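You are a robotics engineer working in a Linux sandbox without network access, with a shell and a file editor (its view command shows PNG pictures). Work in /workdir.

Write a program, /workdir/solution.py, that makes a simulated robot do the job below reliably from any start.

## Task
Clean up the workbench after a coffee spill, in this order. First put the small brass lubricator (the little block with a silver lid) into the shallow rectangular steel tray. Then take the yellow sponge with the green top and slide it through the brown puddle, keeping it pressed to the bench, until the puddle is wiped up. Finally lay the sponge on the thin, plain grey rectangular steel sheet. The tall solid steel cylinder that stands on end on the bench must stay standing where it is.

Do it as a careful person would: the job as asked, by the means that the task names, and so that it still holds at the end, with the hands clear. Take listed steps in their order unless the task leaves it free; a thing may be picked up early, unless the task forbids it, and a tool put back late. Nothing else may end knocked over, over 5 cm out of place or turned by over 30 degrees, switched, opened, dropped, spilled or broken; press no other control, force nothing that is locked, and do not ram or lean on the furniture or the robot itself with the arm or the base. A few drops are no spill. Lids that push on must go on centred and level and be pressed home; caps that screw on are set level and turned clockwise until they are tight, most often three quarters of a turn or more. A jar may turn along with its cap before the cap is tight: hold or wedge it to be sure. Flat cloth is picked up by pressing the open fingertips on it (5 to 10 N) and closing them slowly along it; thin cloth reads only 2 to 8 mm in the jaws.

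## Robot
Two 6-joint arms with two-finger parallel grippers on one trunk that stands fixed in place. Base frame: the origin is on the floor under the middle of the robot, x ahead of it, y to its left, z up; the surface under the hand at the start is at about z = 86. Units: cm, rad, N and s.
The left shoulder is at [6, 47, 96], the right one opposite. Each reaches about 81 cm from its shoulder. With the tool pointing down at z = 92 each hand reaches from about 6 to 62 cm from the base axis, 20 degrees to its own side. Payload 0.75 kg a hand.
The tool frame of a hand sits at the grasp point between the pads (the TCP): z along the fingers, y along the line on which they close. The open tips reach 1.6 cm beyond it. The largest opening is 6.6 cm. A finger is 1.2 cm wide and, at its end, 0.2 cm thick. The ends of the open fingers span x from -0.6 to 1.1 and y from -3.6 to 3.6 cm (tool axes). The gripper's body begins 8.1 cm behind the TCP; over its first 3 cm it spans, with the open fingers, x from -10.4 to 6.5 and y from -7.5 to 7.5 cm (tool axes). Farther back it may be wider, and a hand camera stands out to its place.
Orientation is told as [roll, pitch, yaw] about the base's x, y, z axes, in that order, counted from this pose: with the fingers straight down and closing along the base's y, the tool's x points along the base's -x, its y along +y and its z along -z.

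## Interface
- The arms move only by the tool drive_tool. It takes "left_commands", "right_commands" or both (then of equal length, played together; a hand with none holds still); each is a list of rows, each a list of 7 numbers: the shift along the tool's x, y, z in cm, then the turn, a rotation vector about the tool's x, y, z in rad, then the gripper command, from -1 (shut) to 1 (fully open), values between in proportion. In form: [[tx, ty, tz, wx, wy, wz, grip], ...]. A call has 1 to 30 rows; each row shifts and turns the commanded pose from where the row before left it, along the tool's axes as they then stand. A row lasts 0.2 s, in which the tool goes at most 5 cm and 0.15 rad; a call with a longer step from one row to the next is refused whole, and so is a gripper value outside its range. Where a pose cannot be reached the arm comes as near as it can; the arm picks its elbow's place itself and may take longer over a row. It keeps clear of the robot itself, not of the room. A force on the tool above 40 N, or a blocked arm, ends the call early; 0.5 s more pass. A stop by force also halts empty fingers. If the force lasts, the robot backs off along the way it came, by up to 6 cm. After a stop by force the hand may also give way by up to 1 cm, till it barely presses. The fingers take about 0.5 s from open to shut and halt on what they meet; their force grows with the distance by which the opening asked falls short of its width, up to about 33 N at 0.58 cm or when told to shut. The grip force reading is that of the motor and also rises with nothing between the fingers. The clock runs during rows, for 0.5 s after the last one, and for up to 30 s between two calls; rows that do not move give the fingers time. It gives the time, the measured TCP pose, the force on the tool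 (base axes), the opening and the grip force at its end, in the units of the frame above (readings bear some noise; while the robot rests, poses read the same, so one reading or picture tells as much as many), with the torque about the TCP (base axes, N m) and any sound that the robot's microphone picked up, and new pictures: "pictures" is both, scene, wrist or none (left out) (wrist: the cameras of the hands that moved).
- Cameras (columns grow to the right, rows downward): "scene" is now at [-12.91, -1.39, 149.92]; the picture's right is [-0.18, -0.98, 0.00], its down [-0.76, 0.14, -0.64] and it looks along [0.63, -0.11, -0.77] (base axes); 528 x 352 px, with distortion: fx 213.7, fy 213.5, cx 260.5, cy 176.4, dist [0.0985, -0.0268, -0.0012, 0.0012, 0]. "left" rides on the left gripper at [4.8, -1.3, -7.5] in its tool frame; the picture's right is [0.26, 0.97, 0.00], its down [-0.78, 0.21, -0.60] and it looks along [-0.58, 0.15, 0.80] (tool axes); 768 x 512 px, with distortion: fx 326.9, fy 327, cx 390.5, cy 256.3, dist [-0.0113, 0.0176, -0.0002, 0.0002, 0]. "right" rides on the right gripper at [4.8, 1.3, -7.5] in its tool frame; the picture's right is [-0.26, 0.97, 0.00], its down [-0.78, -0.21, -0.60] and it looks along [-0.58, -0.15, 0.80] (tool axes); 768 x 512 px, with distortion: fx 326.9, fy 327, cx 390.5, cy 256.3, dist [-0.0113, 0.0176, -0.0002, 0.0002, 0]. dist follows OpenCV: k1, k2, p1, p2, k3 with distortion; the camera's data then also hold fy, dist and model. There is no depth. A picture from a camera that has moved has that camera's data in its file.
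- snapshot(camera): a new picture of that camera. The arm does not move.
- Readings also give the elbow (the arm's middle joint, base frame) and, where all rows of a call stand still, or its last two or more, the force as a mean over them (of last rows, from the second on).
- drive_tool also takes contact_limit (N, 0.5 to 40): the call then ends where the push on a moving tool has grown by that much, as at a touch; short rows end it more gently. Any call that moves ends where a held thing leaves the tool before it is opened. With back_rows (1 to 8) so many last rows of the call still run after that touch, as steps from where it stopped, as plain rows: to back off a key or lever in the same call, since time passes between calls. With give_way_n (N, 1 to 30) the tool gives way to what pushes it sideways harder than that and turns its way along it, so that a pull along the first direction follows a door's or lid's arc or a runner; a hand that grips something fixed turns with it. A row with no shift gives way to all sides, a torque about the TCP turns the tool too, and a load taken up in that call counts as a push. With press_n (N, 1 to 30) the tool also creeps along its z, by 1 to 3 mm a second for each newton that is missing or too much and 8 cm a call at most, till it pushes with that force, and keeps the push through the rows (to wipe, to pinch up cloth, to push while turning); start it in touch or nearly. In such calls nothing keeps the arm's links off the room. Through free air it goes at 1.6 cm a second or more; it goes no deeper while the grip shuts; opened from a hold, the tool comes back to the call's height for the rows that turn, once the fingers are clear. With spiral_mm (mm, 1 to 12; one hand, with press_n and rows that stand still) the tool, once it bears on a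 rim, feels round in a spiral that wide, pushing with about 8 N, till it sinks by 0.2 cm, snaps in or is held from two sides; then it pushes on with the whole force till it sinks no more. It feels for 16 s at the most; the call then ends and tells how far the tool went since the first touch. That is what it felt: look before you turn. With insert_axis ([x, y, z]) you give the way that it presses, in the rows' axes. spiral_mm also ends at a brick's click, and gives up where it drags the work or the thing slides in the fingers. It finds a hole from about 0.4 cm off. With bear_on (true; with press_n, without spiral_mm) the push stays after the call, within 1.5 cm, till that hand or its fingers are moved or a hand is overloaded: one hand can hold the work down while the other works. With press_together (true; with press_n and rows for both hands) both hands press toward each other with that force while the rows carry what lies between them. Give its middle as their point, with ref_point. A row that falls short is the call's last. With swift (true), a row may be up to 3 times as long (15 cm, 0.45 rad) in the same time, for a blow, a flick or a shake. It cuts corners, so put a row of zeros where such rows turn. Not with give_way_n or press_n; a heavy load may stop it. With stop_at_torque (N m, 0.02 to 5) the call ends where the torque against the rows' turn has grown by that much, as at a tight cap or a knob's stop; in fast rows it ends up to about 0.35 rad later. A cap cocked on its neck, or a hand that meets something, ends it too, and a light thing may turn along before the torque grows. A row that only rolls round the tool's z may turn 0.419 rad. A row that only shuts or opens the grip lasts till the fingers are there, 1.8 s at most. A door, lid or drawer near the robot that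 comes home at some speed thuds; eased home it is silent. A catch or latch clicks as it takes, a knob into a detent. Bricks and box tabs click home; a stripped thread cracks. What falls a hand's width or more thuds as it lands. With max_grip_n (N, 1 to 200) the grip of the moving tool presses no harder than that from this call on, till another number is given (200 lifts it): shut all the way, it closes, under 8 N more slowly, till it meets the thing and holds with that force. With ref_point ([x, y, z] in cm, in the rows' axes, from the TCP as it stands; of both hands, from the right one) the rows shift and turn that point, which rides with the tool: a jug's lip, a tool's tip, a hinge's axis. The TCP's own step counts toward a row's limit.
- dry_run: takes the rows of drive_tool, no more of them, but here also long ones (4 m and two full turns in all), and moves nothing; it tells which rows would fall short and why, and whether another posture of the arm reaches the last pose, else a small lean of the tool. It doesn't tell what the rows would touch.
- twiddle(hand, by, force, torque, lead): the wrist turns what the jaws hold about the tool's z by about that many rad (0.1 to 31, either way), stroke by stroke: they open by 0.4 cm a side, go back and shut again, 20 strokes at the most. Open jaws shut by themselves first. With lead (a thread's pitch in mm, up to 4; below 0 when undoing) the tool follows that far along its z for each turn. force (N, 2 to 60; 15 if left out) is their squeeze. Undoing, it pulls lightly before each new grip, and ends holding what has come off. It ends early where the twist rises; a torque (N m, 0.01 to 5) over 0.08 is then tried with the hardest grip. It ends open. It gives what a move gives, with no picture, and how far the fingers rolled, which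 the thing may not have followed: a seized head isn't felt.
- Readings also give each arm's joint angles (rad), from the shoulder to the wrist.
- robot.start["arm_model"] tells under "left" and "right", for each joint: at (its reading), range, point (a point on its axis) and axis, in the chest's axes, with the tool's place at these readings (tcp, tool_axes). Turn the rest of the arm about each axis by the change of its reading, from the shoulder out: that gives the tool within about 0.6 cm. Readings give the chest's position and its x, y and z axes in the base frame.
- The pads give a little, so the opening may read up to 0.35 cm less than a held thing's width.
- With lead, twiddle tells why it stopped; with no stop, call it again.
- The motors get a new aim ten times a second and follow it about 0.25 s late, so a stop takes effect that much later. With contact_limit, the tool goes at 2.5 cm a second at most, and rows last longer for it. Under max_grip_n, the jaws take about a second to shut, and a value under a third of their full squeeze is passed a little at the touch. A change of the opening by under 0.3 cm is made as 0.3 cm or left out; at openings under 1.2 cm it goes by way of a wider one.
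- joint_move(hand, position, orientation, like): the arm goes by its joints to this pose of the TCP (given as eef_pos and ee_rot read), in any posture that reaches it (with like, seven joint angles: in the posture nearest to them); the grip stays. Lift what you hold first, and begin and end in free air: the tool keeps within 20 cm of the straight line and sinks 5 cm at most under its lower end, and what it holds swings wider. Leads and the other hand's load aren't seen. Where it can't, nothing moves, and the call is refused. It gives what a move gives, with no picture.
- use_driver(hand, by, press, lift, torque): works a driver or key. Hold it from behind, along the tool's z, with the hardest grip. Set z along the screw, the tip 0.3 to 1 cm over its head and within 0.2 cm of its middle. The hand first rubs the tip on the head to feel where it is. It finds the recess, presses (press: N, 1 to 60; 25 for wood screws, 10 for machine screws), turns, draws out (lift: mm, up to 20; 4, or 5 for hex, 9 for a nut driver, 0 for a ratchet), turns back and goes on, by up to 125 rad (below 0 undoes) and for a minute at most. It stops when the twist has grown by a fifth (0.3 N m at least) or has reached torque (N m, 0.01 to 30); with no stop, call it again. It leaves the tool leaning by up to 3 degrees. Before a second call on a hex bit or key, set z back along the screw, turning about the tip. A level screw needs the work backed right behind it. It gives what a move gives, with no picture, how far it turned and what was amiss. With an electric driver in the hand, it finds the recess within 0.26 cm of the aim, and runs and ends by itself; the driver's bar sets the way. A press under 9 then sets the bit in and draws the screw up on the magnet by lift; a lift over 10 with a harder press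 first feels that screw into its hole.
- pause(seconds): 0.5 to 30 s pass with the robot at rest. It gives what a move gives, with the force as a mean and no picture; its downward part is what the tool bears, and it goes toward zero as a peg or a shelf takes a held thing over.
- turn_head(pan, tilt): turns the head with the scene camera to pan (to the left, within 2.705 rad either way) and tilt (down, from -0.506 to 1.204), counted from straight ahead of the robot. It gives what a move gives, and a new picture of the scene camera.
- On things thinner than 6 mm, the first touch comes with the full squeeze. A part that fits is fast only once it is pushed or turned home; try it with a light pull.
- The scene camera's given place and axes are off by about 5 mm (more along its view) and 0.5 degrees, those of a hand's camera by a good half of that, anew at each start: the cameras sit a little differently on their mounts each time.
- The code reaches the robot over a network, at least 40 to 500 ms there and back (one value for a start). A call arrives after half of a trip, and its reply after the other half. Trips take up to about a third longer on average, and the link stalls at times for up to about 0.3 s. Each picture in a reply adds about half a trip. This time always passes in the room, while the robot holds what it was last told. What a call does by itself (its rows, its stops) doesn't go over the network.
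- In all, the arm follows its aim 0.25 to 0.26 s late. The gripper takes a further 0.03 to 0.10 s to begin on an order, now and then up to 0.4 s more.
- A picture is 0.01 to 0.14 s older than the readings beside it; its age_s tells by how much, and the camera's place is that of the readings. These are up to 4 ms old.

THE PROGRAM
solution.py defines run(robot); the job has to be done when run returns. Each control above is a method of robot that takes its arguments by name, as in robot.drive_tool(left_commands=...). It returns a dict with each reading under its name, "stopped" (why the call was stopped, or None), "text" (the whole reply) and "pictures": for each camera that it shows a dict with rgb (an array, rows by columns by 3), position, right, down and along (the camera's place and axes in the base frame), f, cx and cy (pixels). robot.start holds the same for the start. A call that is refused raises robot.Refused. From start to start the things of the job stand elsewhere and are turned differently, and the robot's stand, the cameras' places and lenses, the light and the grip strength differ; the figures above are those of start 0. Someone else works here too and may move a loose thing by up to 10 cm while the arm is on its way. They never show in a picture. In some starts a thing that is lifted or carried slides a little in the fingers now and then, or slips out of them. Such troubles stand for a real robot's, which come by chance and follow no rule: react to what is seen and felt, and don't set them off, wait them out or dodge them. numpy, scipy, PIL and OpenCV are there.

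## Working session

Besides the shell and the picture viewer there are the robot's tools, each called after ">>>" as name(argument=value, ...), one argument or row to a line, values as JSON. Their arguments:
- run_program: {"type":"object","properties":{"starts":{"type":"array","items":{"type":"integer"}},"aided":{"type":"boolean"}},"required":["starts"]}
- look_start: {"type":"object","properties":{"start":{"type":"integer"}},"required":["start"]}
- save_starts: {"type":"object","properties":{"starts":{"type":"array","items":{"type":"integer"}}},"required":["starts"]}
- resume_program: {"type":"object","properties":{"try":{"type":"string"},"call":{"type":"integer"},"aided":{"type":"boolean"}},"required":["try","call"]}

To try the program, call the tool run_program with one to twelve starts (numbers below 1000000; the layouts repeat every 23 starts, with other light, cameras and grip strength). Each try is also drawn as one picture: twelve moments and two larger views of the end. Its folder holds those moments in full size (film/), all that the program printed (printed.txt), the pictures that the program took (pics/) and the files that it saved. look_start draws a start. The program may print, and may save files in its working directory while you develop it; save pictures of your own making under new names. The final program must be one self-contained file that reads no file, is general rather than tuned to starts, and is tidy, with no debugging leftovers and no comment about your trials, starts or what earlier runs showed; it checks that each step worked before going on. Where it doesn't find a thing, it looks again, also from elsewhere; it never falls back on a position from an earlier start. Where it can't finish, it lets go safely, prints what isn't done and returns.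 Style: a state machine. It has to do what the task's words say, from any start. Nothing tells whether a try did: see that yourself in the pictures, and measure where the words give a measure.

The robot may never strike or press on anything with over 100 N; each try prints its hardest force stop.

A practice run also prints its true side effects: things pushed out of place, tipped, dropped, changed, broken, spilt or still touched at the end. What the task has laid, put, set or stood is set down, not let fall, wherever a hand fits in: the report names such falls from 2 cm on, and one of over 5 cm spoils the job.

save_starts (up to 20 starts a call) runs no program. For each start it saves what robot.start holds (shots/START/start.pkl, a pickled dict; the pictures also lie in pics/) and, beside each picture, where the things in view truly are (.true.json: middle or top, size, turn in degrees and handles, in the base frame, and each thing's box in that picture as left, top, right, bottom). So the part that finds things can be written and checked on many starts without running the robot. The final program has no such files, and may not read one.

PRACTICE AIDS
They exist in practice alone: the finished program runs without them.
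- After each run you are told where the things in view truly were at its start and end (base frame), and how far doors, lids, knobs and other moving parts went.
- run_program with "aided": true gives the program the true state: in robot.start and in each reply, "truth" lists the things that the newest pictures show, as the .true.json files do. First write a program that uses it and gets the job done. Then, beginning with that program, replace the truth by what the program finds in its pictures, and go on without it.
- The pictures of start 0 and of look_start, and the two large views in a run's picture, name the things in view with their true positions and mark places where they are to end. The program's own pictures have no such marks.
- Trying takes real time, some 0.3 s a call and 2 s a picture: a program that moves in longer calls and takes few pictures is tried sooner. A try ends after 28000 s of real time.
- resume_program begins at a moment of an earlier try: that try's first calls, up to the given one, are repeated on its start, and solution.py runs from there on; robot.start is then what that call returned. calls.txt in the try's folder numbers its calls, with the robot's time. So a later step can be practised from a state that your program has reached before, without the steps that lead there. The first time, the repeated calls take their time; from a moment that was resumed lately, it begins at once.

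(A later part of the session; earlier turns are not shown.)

>>> run_program(
  starts=[1,4,11,14,16,19],
  aided=true,
)

```text
start 1: the program ran to its end; ended at 166 s after 128 calls; force stops 0; side effects: none; picture: runs/011_start1/film.png
truly, at the start (base frame, cm): brass lubricator middle [30.2, -11.0, 87.5], turned -165.0 degrees; steel parts tray middle [45.4, -21.7, 87.1], turned -177.0 degrees; sponge middle [33.7, 17.5, 87.6]; steel tender panel middle [51.1, 16.1, 86.1], turned -176.0 degrees; steel billet middle [45.1, -44.6, 93.0], turned -54.0 degrees; 15 mm spanner middle [52.0, -4.5, 86.4], turned -88.0 degrees; sanding block middle [55.5, 29.5, 87.5], turned -2.0 degrees
truly, at the end (base frame, cm): brass lubricator middle [44.7, -21.8, 87.9], turned 121.0 degrees; steel parts tray middle [45.4, -21.7, 87.1], turned -177.0 degrees; sponge middle [51.4, 17.7, 87.9]; steel tender panel middle [51.1, 16.1, 86.1], turned -176.0 degrees; steel billet middle [45.1, -44.6, 93.0], turned -54.0 degrees; hammer middle [51.5, 66.0, 87.6], turned -88.0 degrees; mesh rig crank middle [61.0, -44.1, 90.0], turned to 0.0 degrees (shut 0.0, open 360.0); sanding block middle [55.5, 29.5, 87.5], turned -2.0 degrees; bronze bush middle [63.0, 47.0, 88.2], slid to 0.0 (shut 0.0, open 1.3); gear with a started bush middle [63.0, 47.0, 87.0], turned -90.0 degrees; bronze bush middle [63.0, 38.0, 88.2], slid to 0.0 (shut 0.0, open 1.3); gear with a started bush middle [63.0, 38.0, 87.0], turned -90.0 degrees; spoke's cross strip middle [63.0, 59.0, 86.4], turned to 0.0 degrees (shut 0.0, open 360.0); spoke with an unset rivet middle [63.0, 59.0, 86.5], turned -85.0 degrees
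truly, parts that move: bronze bush slides from 0 (shut) to 13 (open) mm: 0 at the start, 0 to 0 on the way, 0 at the end; spoke's cross strip turns from 0 (shut) to 360 (open) degrees: 0 at the start, 0 to 0 on the way, 0 at the end; mesh rig crank turns from 0 (shut) to 360 (open) degrees: 0 at the start, 0 to 0 on the way, 0 at the end; top tool chest drawer slides from 0 (shut) to 375 (open) mm: 0 at the start, 0 to 0 on the way, 0 at the end; second tool chest drawer slides from 0 (shut) to 375 (open) mm: 0 at the start, 0 to 0 on the way, 0 at the end; pump ram slides from 0 (shut) to 32 (open) mm: 0 at the start, 0 to 0 on the way, 0 at the end; bath timer turns from 0 (shut) to 180 (open) degrees: 0 at the start, 0 to 0 on the way, 0 at the end
survey find_block take_block put_block survey take_sponge wipe check_wipe lay_sponge survey t=166

start 4: the program ran to its end; ended at 248 s after 172 calls; force stops 0; side effects: none; picture: runs/011_start4/film.png
truly, at the start (base frame, cm): brass lubricator middle [38.1, -3.5, 87.5], turned 2.0 degrees; steel parts tray middle [51.6, -21.2, 87.1], turned -82.0 degrees; sponge middle [44.1, 32.9, 87.6]; steel tender panel middle [55.0, 19.0, 86.1], turned -90.0 degrees; steel billet middle [33.4, -39.1, 93.0], turned 112.0 degrees; 15 mm spanner middle [52.0, 0.5, 86.4], turned -88.0 degrees; sanding block middle [55.5, 34.5, 87.5], turned -2.0 degrees; oily eccentric middle [68.0, 17.0, 86.8], turned -40.0 degrees; new change gear middle [65.0, -5.0, 86.6], turned -90.0 degrees; sooty clack valve middle [68.4, 26.2, 87.8], turned -60.0 degrees; bronze bush middle [63.0, 43.0, 88.2], slid to 0.0 (shut 0.0, open 1.3); gear with a started bush middle [63.0, 43.0, 87.0], turned -90.0 degrees
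truly, at the end (base frame, cm): brass lubricator middle [52.3, -21.4, 87.9], turned -61.0 degrees; steel parts tray middle [51.6, -21.2, 87.1], turned -82.0 degrees; sponge middle [54.4, 18.7, 87.9]; steel tender panel middle [53.8, 18.8, 86.1], turned -90.0 degrees; steel billet middle [33.4, -39.1, 93.0], turned 112.0 degrees; oily eccentric middle [68.0, 17.0, 86.8], turned -40.0 degrees; sanding block middle [55.5, 34.5, 87.5], turned -2.0 degrees; bath timer middle [75.8, 20.5, 91.2], turned to 0.0 degrees (shut 0.0, open 180.0); 15 mm spanner middle [52.0, 0.5, 86.4], turned -88.0 degrees; cleaning fluid cap middle [75.0, 34.5, 96.6], turned -80.0 degrees; cleaning fluid bottle middle [75.0, 34.5, 91.5], turned -80.0 degrees; bronze bush middle [63.0, 43.0, 88.2], slid to 0.0 (shut 0.0, open 1.3); gear with a started bush middle [63.0, 43.0, 87.0], turned -90.0 degrees; new change gear middle [65.0, -5.0, 86.6], turned -90.0 degrees; bath lid middle [84.9, 16.0, 100.1], turned to -0.0 degrees (shut 0.0, open 105.0); bronze bush middle [63.0, 52.0, 88.2], slid to 0.0 (shut 0.0, open 1.3)
truly, parts that move: bronze bush slides from 0 (shut) to 13 (open) mm: 0 at the start, 0 to 0 on the way, 0 at the end; spoke's cross strip turns from 0 (shut) to 360 (open) degrees: 0 at the start, 0 to 0 on the way, 0 at the end; mesh rig crank turns from 0 (shut) to 360 (open) degrees: 0 at the start, 0 to 0 on the way, 0 at the end; top tool chest drawer slides from 0 (shut) to 375 (open) mm: 0 at the start, 0 to 0 on the way, 0 at the end; second tool chest drawer slides from 0 (shut) to 375 (open) mm: 0 at the start, 0 to 0 on the way, 0 at the end; pump ram slides from 0 (shut) to 32 (open) mm: 0 at the start, 0 to 0 on the way, 0 at the end; test pump lever turns from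 0 (shut) to 40 (open) degrees: -0 at the start, -0 to -0 on the way, -0 at the end; let-off valve turns from 0 (shut) to 90 (open) degrees: 0 at the start, 0 to 0 on the way, 0 at the end
survey: the left arm has no safe way there
survey: the left arm has no safe way there
survey: the left arm has no safe way there
survey: the left arm has no safe way there
survey: the left arm has no safe way there
survey: the left arm has no safe way there
survey: the left arm has no safe way there
survey: the left arm has no safe way there
survey: the left arm has no safe way there
survey: the left arm has no safe way there
survey: the left arm has no safe way there
survey: the left arm has no safe way there
survey: the left arm has no safe way there
survey: the left arm has no safe way there
survey: the left arm has no safe way there
survey: the left arm has no safe way there
survey: the left arm has no safe way there
survey: the left arm has no safe way there
survey: the left arm has no safe way there
survey: the left arm has no safe way there
survey: the left arm has no safe way there
survey: the left arm has no safe way there
survey: the left arm has no safe way there
Not done: the sponge is not on the sheet
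survey find_block take_block put_block survey take_sponge wipe check_wipe lay_sponge survey let_go survey let_go survey let_go survey let_go survey let_go survey let_go survey let_go survey let_go survey let_go survey let_go survey let_go survey let_go survey let_go survey let_go survey let_go survey let_go survey let_go survey let_go survey let_go survey let_go survey let_go survey let_go survey let_go t=248

start 11: the program ran to its end; ended at 160 s after 145 calls; force stops 0; side effects: none; picture: runs/011_start11/film.png
truly, at the start (base frame, cm): brass lubricator middle [41.4, -5.8, 87.5], turned 2.0 degrees; steel parts tray middle [55.9, -23.4, 87.1], turned -126.0 degrees; sponge middle [38.1, 23.6, 87.6]; steel tender panel middle [54.0, 18.5, 86.1], turned -2.0 degrees; steel billet middle [43.0, -22.8, 93.0], turned 69.0 degrees; 15 mm spanner middle [52.0, 0.5, 86.4], turned -88.0 degrees; sanding block middle [55.5, 34.5, 87.5], turned -2.0 degrees
truly, at the end (base frame, cm): brass lubricator middle [58.1, -22.1, 87.9], turned -9.0 degrees; steel parts tray middle [55.9, -23.4, 87.1], turned -126.0 degrees; sponge middle [54.2, 20.8, 87.9]; steel tender panel middle [53.9, 18.5, 86.1], turned -2.0 degrees; steel billet middle [43.0, -22.8, 93.0], turned 69.0 degrees; hammer middle [51.5, 71.0, 87.6], turned -88.0 degrees; sanding block middle [55.5, 34.5, 87.5], turned -2.0 degrees; mesh rig crank middle [61.0, -39.1, 90.0], turned to 0.0 degrees (shut 0.0, open 360.0); bronze bush middle [63.0, 43.0, 88.2], slid to 0.0 (shut 0.0, open 1.3); bronze bush middle [63.0, 52.0, 88.2], slid to 0.0 (shut 0.0, open 1.3); gear with a started bush middle [63.0, 43.0, 87.0], turned -90.0 degrees; gear with a started bush middle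 [63.0, 52.0, 87.0], turned -90.0 degrees; ink pad middle [41.0, -80.0, 86.8], turned -90.0 degrees; spoke's cross strip middle [63.0, 64.0, 86.4], turned to 0.0 degrees (shut 0.0, open 360.0); spoke with an unset rivet middle [63.0, 64.0, 86.5], turned -85.0 degrees
truly, parts that move: bronze bush slides from 0 (shut) to 13 (open) mm: 0 at the start, 0 to 0 on the way, 0 at the end; spoke's cross strip turns from 0 (shut) to 360 (open) degrees: 0 at the start, 0 to 0 on the way, 0 at the end; mesh rig crank turns from 0 (shut) to 360 (open) degrees: 0 at the start, 0 to 0 on the way, 0 at the end; top tool chest drawer slides from 0 (shut) to 375 (open) mm: 0 at the start, 0 to 0 on the way, 0 at the end; bath timer turns from 0 (shut) to 180 (open) degrees: 0 at the start, 0 to 0 on the way, 0 at the end; pump ram slides from 0 (shut) to 32 (open) mm: 0 at the start, 0 to 0 on the way, 0 at the end; test pump lever turns from 0 (shut) to 40 (open) degrees: -0 at the start, -0 to -0 on the way, -0 at the end; let-off valve turns from 0 (shut) to 90 (open) degrees: 0 at the start, 0 to 0 on the way, 0 at the end
survey find_block take_block take_block put_block survey take_sponge wipe check_wipe lay_sponge survey t=160

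start 14: the program ran to its end; ended at 192 s after 150 calls; force stops 0; side effects: none; picture: runs/011_start14/film.png
truly, at the start (base frame, cm): brass lubricator middle [35.9, -0.4, 87.5], turned -178.0 degrees; steel parts tray middle [66.7, -18.0, 87.1], turned -5.0 degrees; sponge middle [34.3, 36.8, 87.6]; steel tender panel middle [57.2, 20.3, 86.1], turned -1.0 degrees; steel billet middle [47.3, -33.6, 93.0], turned -162.0 degrees; 15 mm spanner middle [57.0, 0.5, 86.4], turned -88.0 degrees; sanding block middle [60.5, 34.5, 87.5], turned -2.0 degrees
truly, at the end (base frame, cm): brass lubricator middle [64.8, -18.1, 87.9], turned 116.0 degrees; steel parts tray middle [66.6, -18.1, 87.1], turned -5.0 degrees; sponge middle [56.9, 21.9, 87.9]; steel tender panel middle [57.2, 20.3, 86.1], turned -1.0 degrees; steel billet middle [47.3, -33.6, 93.0], turned -162.0 degrees; hammer middle [56.5, 71.0, 87.6], turned -88.0 degrees; sanding block middle [60.5, 34.5, 87.5], turned -2.0 degrees; mesh rig crank middle [66.0, -39.1, 90.0], turned to 0.0 degrees (shut 0.0, open 360.0); bronze bush middle [68.0, 43.0, 88.2], slid to 0.0 (shut 0.0, open 1.3); ink pad middle [46.0, -80.0, 86.8], turned -90.0 degrees; bronze bush middle [68.0, 52.0, 88.2], slid to 0.0 (shut 0.0, open 1.3); gear with a started bush middle [68.0, 43.0, 87.0], turned -90.0 degrees; gear with a started bush middle [68.0, 52.0, 87.0], turned -90.0 degrees
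truly, parts that move: bronze bush slides from 0 (shut) to 13 (open) mm: 0 at the start, 0 to 0 on the way, 0 at the end; mesh rig crank turns from 0 (shut) to 360 (open) degrees: 0 at the start, 0 to 0 on the way, 0 at the end; top tool chest drawer slides from 0 (shut) to 375 (open) mm: 0 at the start, 0 to 0 on the way, 0 at the end; second tool chest drawer slides from 0 (shut) to 375 (open) mm: 0 at the start, 0 to 0 on the way, 0 at the end; pump ram slides from 0 (shut) to 32 (open) mm: 0 at the start, 0 to 0 on the way, 0 at the end; test pump lever turns from 0 (shut) to 40 (open) degrees: -0 at the start, -0 to -0 on the way, -0 at the end; let-off valve turns from 0 (shut) to 90 (open) degrees: 0 at the start, 0 to 0 on the way, 0 at the end; spoke's cross strip turns from 0 (shut) to 360 (open) degrees: 0 at the start, 0 to 0 on the way, 0 at the end
take_block: the lubricator is gone
survey find_block take_block let_go survey find_block take_block put_block survey take_sponge wipe check_wipe lay_sponge survey t=192

start 16: the program ran to its end; ended at 203 s after 143 calls; force stops 0; side effects: none; picture: runs/011_start16/film.png
truly, at the start (base frame, cm): brass lubricator middle [43.7, -14.6, 87.5], turned -91.0 degrees; steel parts tray middle [65.8, -29.5, 87.1], turned 69.0 degrees; sponge middle [33.6, 18.9, 87.6]; steel tender panel middle [60.0, 14.0, 86.1], turned -90.0 degrees; steel billet middle [50.1, -51.2, 93.0], turned 155.0 degrees; 15 mm spanner middle [57.0, -4.5, 86.4], turned -88.0 degrees; sanding block middle [60.5, 29.5, 87.5], turned -2.0 degrees
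truly, at the end (base frame, cm): brass lubricator middle [67.0, -28.7, 87.9], turned -86.0 degrees; steel parts tray middle [65.8, -29.5, 87.1], turned 69.0 degrees; sponge middle [59.5, 15.0, 87.9]; steel tender panel middle [60.0, 14.0, 86.1], turned -90.0 degrees; steel billet middle [50.1, -51.2, 93.0], turned 155.0 degrees; sanding block middle [60.5, 29.5, 87.5], turned -2.0 degrees; sooty clack valve middle [73.4, 21.2, 87.8], turned -60.0 degrees; cleaning fluid cap middle [80.0, 29.5, 96.6], turned -80.0 degrees; bronze bush middle [68.0, 38.0, 88.2], slid to 0.0 (shut 0.0, open 1.3); gear with a started bush middle [68.0, 38.0, 87.0], turned -90.0 degrees; oily eccentric middle [73.0, 12.0, 86.8], turned -40.0 degrees; cleaning fluid bottle middle [80.0, 29.5, 91.5], turned -80.0 degrees; bath timer middle [80.8, 15.5, 91.2], turned to 0.0 degrees (shut 0.0, open 180.0); bronze bush middle [68.0, 47.0, 88.2], slid to 0.0 (shut 0.0, open 1.3); gear with a started bush middle [68.0, 47.0, 87.0], turned -90.0 degrees; press ram middle [84.0, 42.0, 106.3], slid to -0.0 (shut 0.0, open 4.5)
truly, parts that move: bronze bush slides from 0 (shut) to 13 (open) mm: 0 at the start, 0 to 0 on the way, 0 at the end; mesh rig crank turns from 0 (shut) to 360 (open) degrees: 0 at the start, 0 to 0 on the way, 0 at the end; top tool chest drawer slides from 0 (shut) to 375 (open) mm: 0 at the start, 0 to 0 on the way, 0 at the end; second tool chest drawer slides from 0 (shut) to 375 (open) mm: 0 at the start, 0 to 0 on the way, 0 at the end; pump ram slides from 0 (shut) to 32 (open) mm: 0 at the start, 0 to 0 on the way, 0 at the end; test pump lever turns from 0 (shut) to 40 (open) degrees: -0 at the start, -0 to -0 on the way, -0 at the end; let-off valve turns from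 0 (shut) to 90 (open) degrees: 0 at the start, 0 to 0 on the way, 0 at the end; gauge lifting knob slides from 0 (shut) to 24 (open) mm: -0 at the start, -0 to -0 on the way, -0 at the end
survey find_block take_block put_block survey take_sponge wipe check_wipe lay_sponge survey t=203

start 19: the program ran to its end; ended at 76 s after 48 calls; force stops 0; side effects: sponge was laid on the spill, not wiped over it; picture: runs/011_start19/film.png
truly, at the start (base frame, cm): brass lubricator middle [42.7, -22.2, 87.5], turned -145.0 degrees; steel parts tray middle [59.0, -32.3, 87.1], turned 118.0 degrees; sponge middle [27.7, 22.6, 87.6]; steel tender panel middle [53.6, 11.2, 86.1], turned 18.0 degrees; steel billet middle [32.9, -44.5, 93.0], turned -133.0 degrees; 15 mm spanner middle [52.0, -9.5, 86.4], turned -88.0 degrees; sanding block middle [55.5, 24.5, 87.5], turned -2.0 degrees; oily eccentric middle [68.0, 7.0, 86.8], turned -40.0 degrees; new change gear middle [65.0, -15.0, 86.6], turned -90.0 degrees
truly, at the end (base frame, cm): brass lubricator middle [42.7, -22.2, 87.5], turned -145.0 degrees; steel parts tray middle [59.0, -32.3, 87.1], turned 118.0 degrees; sponge middle [27.7, 22.6, 87.6]; steel tender panel middle [53.6, 11.2, 86.1], turned 18.0 degrees; steel billet middle [32.9, -44.5, 93.0], turned -133.0 degrees; mesh rig crank middle [61.0, -49.1, 90.0], turned to 0.0 degrees (shut 0.0, open 360.0); 15 mm spanner middle [52.0, -9.5, 86.4], turned -88.0 degrees; sanding block middle [55.5, 24.5, 87.5], turned -2.0 degrees
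truly, parts that move: mesh rig crank turns from 0 (shut) to 360 (open) degrees: 0 at the start, 0 to 0 on the way, 0 at the end
take_block: the place is out of safe reach
take_block: the place is out of safe reach
take_block: the place is out of safe reach
take_block: the place is out of safe reach
take_block: the place is out of safe reach
take_block: the place is out of safe reach
take_block: the place is out of safe reach
take_block: the place is out of safe reach
take_block: the place is out of safe reach
Not done: the lubricator is not in the tray
Not done: the puddle is not wiped up
Not done: the sponge is not on the sheet
survey find_block take_block let_go survey find_block take_block let_go survey find_block take_block let_go survey find_block take_block let_go survey find_block take_block let_go survey find_block take_block let_go survey find_block take_block let_go survey find_block take_block let_go survey find_block take_block let_go survey t=76
```

```bash
cd /workdir && echo 19; sed -n 1,16p runs/011_start19/dev.txt | cut -c1-170; echo 14;  sed -n 4,22p runs/011_start14/dev.txt | cut -c1-170; echo 4; grep -A24 '== lay_sponge' runs/011_start4/dev.txt | cut -c1-120; echo 11;  grep -A22 '== lay_sponge' runs/011_start11/dev.txt | cut -c1-120
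```

```text
19
== survey #0 t=0
  #1 t=1.5 l n=14 p=[ 28.71   3.57 111.51] F=[-3.9, 9.7, -3.2] w=6.6 gf=0.1  ['left hand out of reach, approached as far as the arm can: row 3 (row 3: joint 5 at its end 
  #2 t=4.0 r n=8 p=[ 32.9  -47.15 112.95] F=[4.9, 0.2, 3.7] w=6.6 gf=0.0  
== find_block #3 t=6
  #4 t=7.2 l n=26 p=[ 28.74   3.42 111.47] F=[0.6, 1.4, 2.5] w=6.6 gf=0.1  ['left hand out of reach, approached as far as the arm can: row 1 (row 1: joint 5 at its end (1
  look left pose [ 28.73   3.98 109.81   0.04  -0.02   0.03] err [ 0.39  0.56 -0.06] [1.57 1.36 2.34] [(60, 64)] 1.5s
   locate_block (array([ 42.37, -22.11,  87.5 ]), 305, 0.83)
== take_block #5 t=7
== let_go #5 t=7
  #6 t=10.7 l n=7 p=[ 28.74   3.39 111.41] F=[0.6, 1.0, 1.8] w=6.6 gf=0.1  
== survey #6 t=11
  #7 t=11.8 l n=23 p=[ 28.59   3.39 111.37] F=[0.4, 0.2, 0.5] w=6.6 gf=0.2  ['left hand out of reach, approached as far as the arm can: row 1 (row 1: joint 5 at its end (
   track_slab (array([51.36, 10.62, 88.2 ]), 18, 0.72)
   track_slab (array([ 61.34, -33.75,  86.3 ]), 118, 0.84)
== find_block #8 t=13
  #9 t=15.0 l n=26 p=[ 28.5    3.28 111.29] F=[1.2, 0.8, 0.2] w=6.6 gf=0.0  ['left hand out of reach, approached as far as the arm can: row 1 (row 1: joint 5 at its end (
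14
== find_block #3 t=7
  #4 t=11.1 r n=15 p=[ 32.72  -4.44 104.86] F=[-12.0, -19.2, -10.9] w=6.6 gf=0.0  
  look right pose [ 32.78  -3.39 103.87   1.     0.23   0.09] err [0.1  1.11 0.66] [ 3.74  3.42 -0.72] [(76, 92)] 1.4s
   locate_block (array([36.22,  0.93, 87.5 ]), 272, 0.88)
== take_block #5 t=11
   matched [36.21  1.35 87.    1.6   0.55  0.  ]
  #6 t=14.7 r n=11 p=[36.2  -4.96 96.4 ] F=[4.8, 5.2, 6.8] w=4.79 gf=0.0  
  #7 t=15.7 r n=1 p=[36.2  -5.   96.14] F=[1.5, 2.4, 5.7] w=4.79 gf=0.0  
  look right pose [37.12 -3.69 95.54  1.57  0.56 -0.02] err [0.84 0.91 1.  ] [ 4.06  2.68 -2.92] [(21, 24), (100, 107)] 1.3s
   locate_block (array([36.36,  0.85, 87.5 ]), 272, 0.68)
   matched [36.35  1.28 87.    1.6   0.55  0.  ]
  #9 t=17.8 r n=3 p=[35.49 -2.19 91.11] F=[-10.4, -13.7, 0.3] w=4.79 gf=0.1  
  #10 t=18.8 r n=1 p=[35.54 -2.03 90.73] F=[-10.4, -15.3, 0.8] w=4.79 gf=0.1  
  look right pose [36.51 -0.72 90.04  1.59  0.54  0.  ] err [0.94 0.93 0.91] [ 3.73  2.52 -3.43] [(3, 4), (39, 40), (178, 178)] 1.6s
   locate_block None
== let_go #11 t=19
  #12 t=22.1 r n=7 p=[35.59 -1.79 90.85] F=[-9.3, -10.9, -0.7] w=6.6 gf=0.1  
  #13 t=23.0 r n=1 p=[35.44 -2.2  90.68] F=[1.4, 1.7, -5.1] w=6.6 gf=0.0  
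  #14 t=23.9 r n=1 p=[35.34 -2.63 91.24] F=[-1.6, -0.4, -8.5] w=6.6 gf=0.1  
4
== lay_sponge #127 t=172
  #128 t=174.1 l n=3 p=[55.88 19.64 93.21] F=[5.5, -1.1, 5.3] w=3.26 gf=10.1  
  #129 t=175.1 l n=1 p=[55.84 19.68 92.95] F=[2.4, 0.1, 4.3] w=3.26 gf=9.6  
  #130 t=176.2 l n=1 p=[55.82 19.61 92.28] F=[4.3, -0.5, 5.4] w=3.26 gf=9.2  
  #131 t=177.2 l n=1 p=[55.9  19.44 91.39] F=[5.4, -0.5, 5.8] w=3.26 gf=10.0  
  #132 t=178.2 l n=1 p=[55.79 19.07 90.65] F=[5.5, -2.2, 6.1] w=3.26 gf=9.7  
  #133 t=179.2 l n=1 p=[55.86 18.85 89.88] F=[2.8, -0.3, 4.7] w=3.26 gf=9.4  
  #134 t=180.2 l n=1 p=[55.84 18.69 89.5 ] F=[4.1, -1.3, 6.0] w=3.26 gf=10.1  
  #135 t=181.2 l n=1 p=[55.86 18.63 89.15] F=[-0.3, 1.7, 5.6] w=3.26 gf=10.0  
  #136 t=182.2 l n=1 p=[55.87 18.56 88.94] F=[-4.7, 3.3, 5.2] w=3.26 gf=9.4  
  #137 t=183.2 l n=1 p=[55.93 18.5  88.83] F=[-4.8, 4.1, 5.5] w=3.26 gf=10.3  
  #138 t=184.2 l n=1 p=[56.02 18.4  88.78] F=[1.1, 1.4, 9.6] w=3.28 gf=9.9  
  #139 t=186.7 l n=7 p=[56.11 18.33 88.88] F=[-5.1, 3.8, 8.1] w=6.54 gf=0.1  
  #140 t=187.7 l n=1 p=[55.77 18.46 88.82] F=[-3.3, 0.7, -0.1] w=6.54 gf=0.0  
  #141 t=188.7 l n=1 p=[55.62 18.61 89.51] F=[-14.6, 6.2, -4.6] w=6.58 gf=0.1  
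  #142 t=189.7 l n=1 p=[55.97 18.85 90.71] F=[-15.1, 6.2, -5.2] w=6.58 gf=0.0  
  #143 t=190.7 l n=1 p=[56.   19.19 91.43] F=[-10.3, 3.7, -6.4] w=6.58 gf=0.2  
  #144 t=191.7 l n=1 p=[56.15 19.44 92.36] F=[-7.8, 1.9, -7.7] w=6.58 gf=0.1  
  #145 t=192.7 l n=1 p=[55.97 19.56 92.44] F=[-3.2, 0.7, -8.8] w=6.58 gf=0.1  
  #146 t=193.7 l n=1 p=[56.05 19.61 93.04] F=[-2.4, 0.5, -8.6] w=6.58 gf=0.1  
   track_slab (array([56.  , 19.98, 90.25]), -87, 0.61)
== survey #147 t=194
== let_go #147 t=194
  #148 t=196.5 l n=7 p=[56.1  19.66 93.24] F=[1.6, -2.1, -7.7] w=6.58 gf=0.0  
  #149 t=197.6 l n=1 p=[56.15 19.89 94.2 ] F=[-2.5, -0.1, -8.3] w=6.58 gf=0.1  
11
== lay_sponge #125 t=139
  #126 t=140.7 l n=3 p=[53.41 18.15 92.68] F=[6.0, -3.8, 3.9] w=3.74 gf=7.4  
  #127 t=141.5 l n=1 p=[53.57 18.07 92.46] F=[2.1, -1.7, 5.7] w=3.74 gf=6.8  
  #128 t=142.3 l n=1 p=[53.75 18.16 91.68] F=[1.7, -1.6, 5.9] w=3.74 gf=7.3  
  #129 t=143.0 l n=1 p=[53.95 18.23 90.86] F=[1.5, -1.2, 4.4] w=3.74 gf=7.4  
  #130 t=143.8 l n=1 p=[54.12 18.22 90.05] F=[1.8, -1.0, 6.4] w=3.74 gf=7.5  
  #131 t=144.6 l n=1 p=[54.25 18.29 89.28] F=[-9.2, 5.8, 3.4] w=3.76 gf=6.6  
  #132 t=145.4 l n=1 p=[54.46 18.28 89.06] F=[-15.3, 9.5, 3.1] w=3.76 gf=7.4  
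  #133 t=146.2 l n=1 p=[54.68 18.2  88.91] F=[-15.0, 9.1, 4.5] w=3.76 gf=7.6  
  #134 t=146.9 l n=1 p=[54.8  18.16 88.84] F=[-10.2, 5.1, 5.8] w=3.76 gf=7.4  
  #135 t=147.7 l n=1 p=[54.94 18.09 88.8 ] F=[0.3, -2.4, 9.5] w=3.77 gf=8.4  
  #136 t=149.9 l n=7 p=[54.96 18.22 88.32] F=[-2.8, 1.4, 5.4] w=6.56 gf=0.0  
  #137 t=150.7 l n=1 p=[54.74 18.39 88.29] F=[5.9, -2.9, -0.3] w=6.54 gf=0.0  
  #138 t=151.5 l n=1 p=[54.32 18.69 88.29] F=[-1.3, 1.1, -6.8] w=6.56 gf=0.1  
  #139 t=152.2 l n=1 p=[54.6  18.37 89.73] F=[-2.1, 1.8, -7.3] w=6.56 gf=0.2  
  #140 t=153.0 l n=1 p=[54.27 18.32 90.56] F=[1.7, -0.1, -8.6] w=6.56 gf=0.1  
  #141 t=153.8 l n=1 p=[54.15 18.23 91.91] F=[2.9, 0.1, -9.0] w=6.56 gf=0.2  
  #142 t=154.6 l n=1 p=[53.88 18.25 92.82] F=[2.4, 0.0, -8.3] w=6.56 gf=0.0  
   track_slab (array([55.28, 19.71, 90.78]), -1, 0.63)
== survey #143 t=155
  #144 t=158.4 l n=15 p=[ 32.26  46.12 112.32] F=[12.1, -1.8, 5.4] w=6.56 gf=0.1  
   track_slab (array([ 56.31, -22.84,  88.2 ]), 56, 0.68)
   track_slab (array([54.5 , 19.17, 86.3 ]), -2, 0.57)
```

```bash
cd /workdir && ls && wc -l src/*.py && cat build.sh && cat src/a_head.py src/b_view.py
```

```text
build.sh
data.py
dev.py
e1.py
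e2.py
e3.py
e4.py
e_grab.py
hv.pkl
lg.py
lib0.py
load.py
mont.py
pics
reg.py
runs
shots
solution.py
src
start0
t1.py
t10.py
t11.py
t12.py
t13.py
t14.py
t15.py
t16.py
t17.py
t18.py
t19.py
t2.py
t20.py
t21.py
t22.py
t3.py
t4.py
t5.py
t6.py
t7.py
t8.py
t9.py
tab.py
v
x_hand.py
z_dev.py
   67 src/a_head.py
  198 src/b_view.py
  238 src/c_find.py
  236 src/d_arm.py
  105 src/e_plan.py
  262 src/f_job.py
 1106 total
#!/bin/bash
cd /workdir; cat src/*.py $@ > solution.py; python -c "import ast;ast.parse(open('solution.py').read())" && wc -l solution.py
"""Clean up a coffee spill: lubricator into the tray, wipe the puddle, sponge onto the sheet."""
import collections
import functools
import itertools

import cv2
import numpy as np
from scipy.optimize import least_squares
from scipy.spatial.transform import Rotation

BENCH = 86.0
UP = np.array([0.0, 0.0, 1.0])
TOOL_DOWN = np.diag([-1.0, 1.0, -1.0])


def spin(rotvec):
    return cv2.Rodrigues(np.asarray(rotvec, float))[0]


def rotvec(matrix):
    return Rotation.from_matrix(matrix).as_rotvec()


def flat(angle):
    return np.array([np.cos(angle), np.sin(angle), 0.0])


def bearing(vector):
    return float(np.arctan2(vector[1], vector[0]))


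def wrap(angle, period=2 * np.pi):
    return (angle + period / 2) % period - period / 2


def at(point, z):
    return np.array([point[0], point[1], z], float)


def apart(a, b):
    return float(np.hypot(a[0] - b[0], a[1] - b[1]))


def bench_grid(low, high, step, z=BENCH):
    x, y = np.meshgrid(np.arange(low[0], high[0], step), np.arange(low[1], high[1], step), indexing="ij")
    return np.stack([x, y, np.full(x.shape, float(z))], -1)


def lookup(image, pixels):
    """Bilinear samples of an image at an array of pixels of any shape."""
    uv = np.asarray(pixels, np.float32).reshape(-1, 2)
    count = len(uv)
    uv = np.concatenate([uv, np.zeros((-count % 1024, 2), np.float32)]).reshape(-1, 1024, 2)
    values = cv2.remap(image, uv, None, cv2.INTER_LINEAR)
    return values.reshape((-1,) + image.shape[2:])[:count].reshape(np.shape(pixels)[:-1] + image.shape[2:])


def climb(score, start, steps, levels, span=3):
    """Grid search that halves its steps at each level; score(rows of parameters, scale of the steps)."""
    offsets = np.array(list(itertools.product(range(-span, span + 1), repeat=len(start))), float)
    best, top = np.array(start, float), 0.0
    for level in range(levels):
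        tried = best + offsets * steps * 0.5 ** level
        scores = score(tried, 0.5 ** level)
        best, top = tried[scores.argmax()], float(scores.max())
    return best, top


# ---------------------------------------------------------------- cameras

class View:
    """A picture with its camera. `error` (shift, turn about `pivot`) corrects the pose that was read."""

    def __init__(self, picture, pivot=None, position=None):
        self.rgb = picture["rgb"].astype(np.float32)
        self.matrix = np.array([[picture["f"], 0, picture["cx"]],
                                [0, picture.get("fy", picture["f"]), picture["cy"]], [0, 0, 1.0]])
        self.dist = np.array(picture.get("dist", np.zeros(5)), float)
        self.read_axes = spin(rotvec(np.array([picture["right"], picture["down"], picture["along"]], float).T))
        self.read_position = np.array(picture["position"] if position is None else position, float)
        self.on_hand = pivot is not None
        self.pivot = np.array(pivot, float) if self.on_hand else self.read_position
        self.correct(np.zeros(6))
        self.clear = self._not_robot()

    def _not_robot(self):
        value = cv2.blur(self.rgb.max(2), (5, 5))
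        if not self.on_hand:
            return np.ones(value.shape, np.float32)
        red, green, blue = np.moveaxis(cv2.blur(self.rgb, (5, 5)), -1, 0)
        grey = (red - blue < 0.3 * value + 4) & (green - np.maximum(red, blue) < 0.12 * value + 2)
        dark = grey & (value < 0.42 * np.percentile(value, 85))
        dark = cv2.morphologyEx(dark.astype(np.uint8), cv2.MORPH_OPEN, np.ones((11, 11), np.uint8))
        return 1 - cv2.dilate(dark, np.ones((13, 13), np.uint8)).astype(np.float32)

    def placed(self, error):
        turn = spin(error[3:])
        return turn @ self.read_axes, self.pivot + error[:3] + turn @ (self.read_position - self.pivot)

    def correct(self, error):
        self.error = np.array(error, float)
        self.axes, self.position = self.placed(self.error)

    @property
    def height(self):
        return self.position[2] - BENCH

    def pixels(self, local):
        """Pixels of points that are given in the camera's own axes."""
        depth = np.maximum(local[..., 2], 1e-3)
        x, y = np.clip(local[..., 0] / depth, -1.8, 1.8), np.clip(local[..., 1] / depth, -1.8, 1.8)
        k1, k2, p1, p2, k3 = self.dist
        r2 = np.minimum(x * x + y * y, 2.6)
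        gain = 1 + r2 * (k1 + r2 * (k2 + r2 * k3))
        u = x * gain + 2 * p1 * x * y + p2 * (r2 + 2 * x * x)
        v = y * gain + p1 * (r2 + 2 * y * y) + 2 * p2 * x * y
        return np.stack([u, v], -1) * self.matrix.diagonal()[:2] + self.matrix[:2, 2]

    def project(self, points):
        return self.pixels((np.asarray(points, float) - self.position) @ self.axes)

    def sample(self, image, points):
        return lookup(image, self.project(points))

    def sees(self, points):
        return self.sample(self.clear, points) > 0.99

    def drop(self, points, z):
        """Where the lines of sight through these points cross the height z."""
        rays = np.asarray(points, float) - self.position
        return self.position + rays * (z - self.position[2]) / rays[..., 2:]

    def tints(self):
        """Logarithms of red over green, blue over green, and green, counted from the bare bench's."""
        red, green, blue = np.moveaxis(np.log(cv2.GaussianBlur(self.rgb, (0, 0), 0.6) + 4), -1, 0)
        tints = np.stack([red - green, blue - green, green], -1)
        grid = bench_grid((28, -45), (60, 42), 0.7)
        samples = self.sample(tints, grid)[self.sees(grid)]
        if len(samples) < 50:
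            samples = tints[::8, ::8].reshape(-1, 3)
        warmth = samples[:, 0] - samples[:, 1]
        return tints - np.median(samples[np.abs(warmth - np.percentile(warmth, 70)) < 0.15], axis=0)

    def texture(self, grid, step):
        """The bench's fine pattern as seen from straight above, and where it is in sight."""
        image = np.log(self.rgb + 12)
        blur = 0.4 * step * self.matrix[0, 0] / self.height
        if blur > 0.5:
            image = cv2.GaussianBlur(image, (0, 0), blur)
        seen = self.sees(grid) & (np.linalg.norm(grid[..., :2] - self.position[:2], axis=-1) < 2.2 * self.height)
        weight = seen.astype(np.float32)
        top = self.sample(image, grid) * weight[..., None]
        fine, wide = (cv2.GaussianBlur(top, (0, 0), s) / (cv2.GaussianBlur(weight, (0, 0), s)[..., None] + 1e-4)
                      for s in (0.9, 4.0))
        return (fine - wide) * weight[..., None], seen


class Ties:
    """Patches of the bench that two views both show."""

    def __init__(self, old, new, step, reach, half=12):
        self.old, self.new, self.height = old, new, new.height
        grid = bench_grid(np.maximum(new.position[:2] - 2.2 * new.height, [19, -70]),
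                          np.minimum(new.position[:2] + 2.2 * new.height, [68, 70]), step)
        (first, seen_first), (second, seen_second) = old.texture(grid, step), new.texture(grid, step)
        n = int(np.ceil(reach / step))
        first = cv2.copyMakeBorder(first, n, n, n, n, cv2.BORDER_CONSTANT)
        both = seen_first & seen_second
        found = []
        for i, j in itertools.product(*(range(half, size - half, half) for size in both.shape)):
            patch = np.s_[i - half:i + half + 1, j - half:j + half + 1]
            if both[patch].mean() < 0.85:
                continue
            window = first[i - half:i + half + 1 + 2 * n, j - half:j + half + 1 + 2 * n]
            peak = self._peak(cv2.matchTemplate(window, second[patch], cv2.TM_CCOEFF_NORMED))
            if peak:
                found.append([*grid[i, j], *(grid[i, j, :2] + (peak[0] - n) * step), BENCH, *peak[1].ravel() / step])
        found = np.array(found).reshape(-1, 10)
        self.rays = (found[:, 3:6] - old.position) @ old.axes, (found[:, :3] - new.position) @ new.axes
        self.weights = found[:, 6:].reshape(-1, 2, 2)

    @staticmethod
    def _peak(scores):
        """The best match's place and, from the peak's sharpness, its weight in each direction."""
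        i, j = np.unravel_index(scores.argmax(), scores.shape)
        if scores[i, j] < 0.55 or not (0 < i < scores.shape[0] - 1 and 0 < j < scores.shape[1] - 1):
            return None
        q = scores[i - 1:i + 2, j - 1:j + 2].astype(float)
        mixed = (q[0, 2] + q[2, 0] - q[0, 0] - q[2, 2]) / 4
        bend, ways = np.linalg.eigh([[2 * q[1, 1] - q[0, 1] - q[2, 1], mixed],
                                     [mixed, 2 * q[1, 1] - q[1, 0] - q[1, 2]]])
        bend = np.maximum(bend, 1e-4)
        shift = ways @ (ways.T @ [(q[2, 1] - q[0, 1]) / 2, (q[1, 2] - q[1, 0]) / 2] / bend)
        return np.array([i, j]) + np.clip(shift, -1, 1), 3 * (ways * np.sqrt(bend / (1.03 - q[1, 1]))).T

    def gaps(self, errors):
        spots = []
        for view, rays in zip((self.old, self.new), self.rays):
            axes, position = view.placed(errors.get(view, view.error))
            way = rays @ axes.T
            spots.append(position[:2] + way[:, :2] * (BENCH - position[2]) / np.minimum(way[:, 2:], -1e-3))
        return (spots[0] - spots[1]) * self.height / (position[2] - BENCH)

    def misfit(self, errors):
        return np.einsum("nij,nj->ni", self.weights, self.gaps(errors))

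    def agreeing(self):
        return int((np.linalg.norm(self.misfit({}), axis=1) < 2).sum())


def adjust(views, ties, softness):
    """Correct the poses of these hand views until their patches of the bench coincide."""
    def residuals(x):
        errors = dict(zip(views, x.reshape(-1, 6)))
        parts = [error / [0.7, 0.7, 0.7, 0.08, 0.08, 0.08] for error in errors.values()]
        for tie in ties:
            misfit = tie.misfit(errors)
            size = (misfit ** 2).sum(1, keepdims=True) / softness ** 2 + 1e-9
            parts.append((misfit * np.sqrt(np.log1p(size) / size)).ravel())
        return np.concatenate(parts)

    fit = least_squares(residuals, np.concatenate([view.error for view in views]), max_nfev=25,
                        x_scale=np.tile([1, 1, 1, 0.05, 0.05, 0.05], len(views)))
    for view, error in zip(views, fit.x.reshape(-1, 6)):
        view.correct(error)


def turn_to_match(ties):
    """Turn a hand view about the fingertips to where most of its patches vote for."""
    view = ties.new
    gaps = ties.gaps({})
    slopes = np.stack([(ties.gaps({view: view.error + 0.01 * way}) - gaps) / 0.01 for way in np.eye(6)[3:]], -1)
    turns = np.radians(list(itertools.product(range(-10, 11), repeat=3)))
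    left = gaps + np.einsum("nij,kj->kni", slopes, turns)
    votes = np.exp(-(left ** 2).sum(-1) / 0.7).sum(1) - np.linalg.norm(turns, axis=1)
    view.correct(view.error + np.r_[0, 0, 0, turns[votes.argmax()]])


FINGER_OUTLINE = np.array([[1.42, 4.53, -1.0], [0.93, 3.3, 1.6], [-0.12, 3.3, 1.6], [-0.98, 3.52, -1.0]])


def camera_mount(views, place, axes):
    """Where a hand's camera sits in the tool frame, from the outline of the open fingertips."""
    lens = views[0]
    share = np.linspace(0.08, 0.92, 14)[:, None]
    points, normals = [], []
    for outline in (FINGER_OUTLINE, FINGER_OUTLINE * [1, -1, 1]):
        corners = lens.pixels((outline - place) @ axes)
        for k in range(3):
            normal = (corners[k + 1] - corners[k])[::-1] * [1, -1]
            normal *= np.sign(normal @ (corners[k:k + 2].mean(0) - corners.mean(0))) / np.linalg.norm(normal)
            points.append(outline[k] + share * (outline[k + 1] - outline[k]))
            normals.append(np.tile(normal, (len(share), 1)))
    points, normals = np.concatenate(points), np.concatenate(normals)
    values = [np.log(view.rgb.max(2) + 10) for view in views]

    def score(places, scale):
        uv = lens.pixels((points - places[:, None]) @ axes)
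        out = normals * max(0.8, 5 * scale)
        return sum(np.tanh((lookup(value, uv + out) - lookup(value, uv - out)) / 0.7).mean(1) for value in values)

    rough, _ = climb(score, place, 0.13, 1, span=7)
    return climb(score, rough, 0.13, 5, span=2)[0]
```

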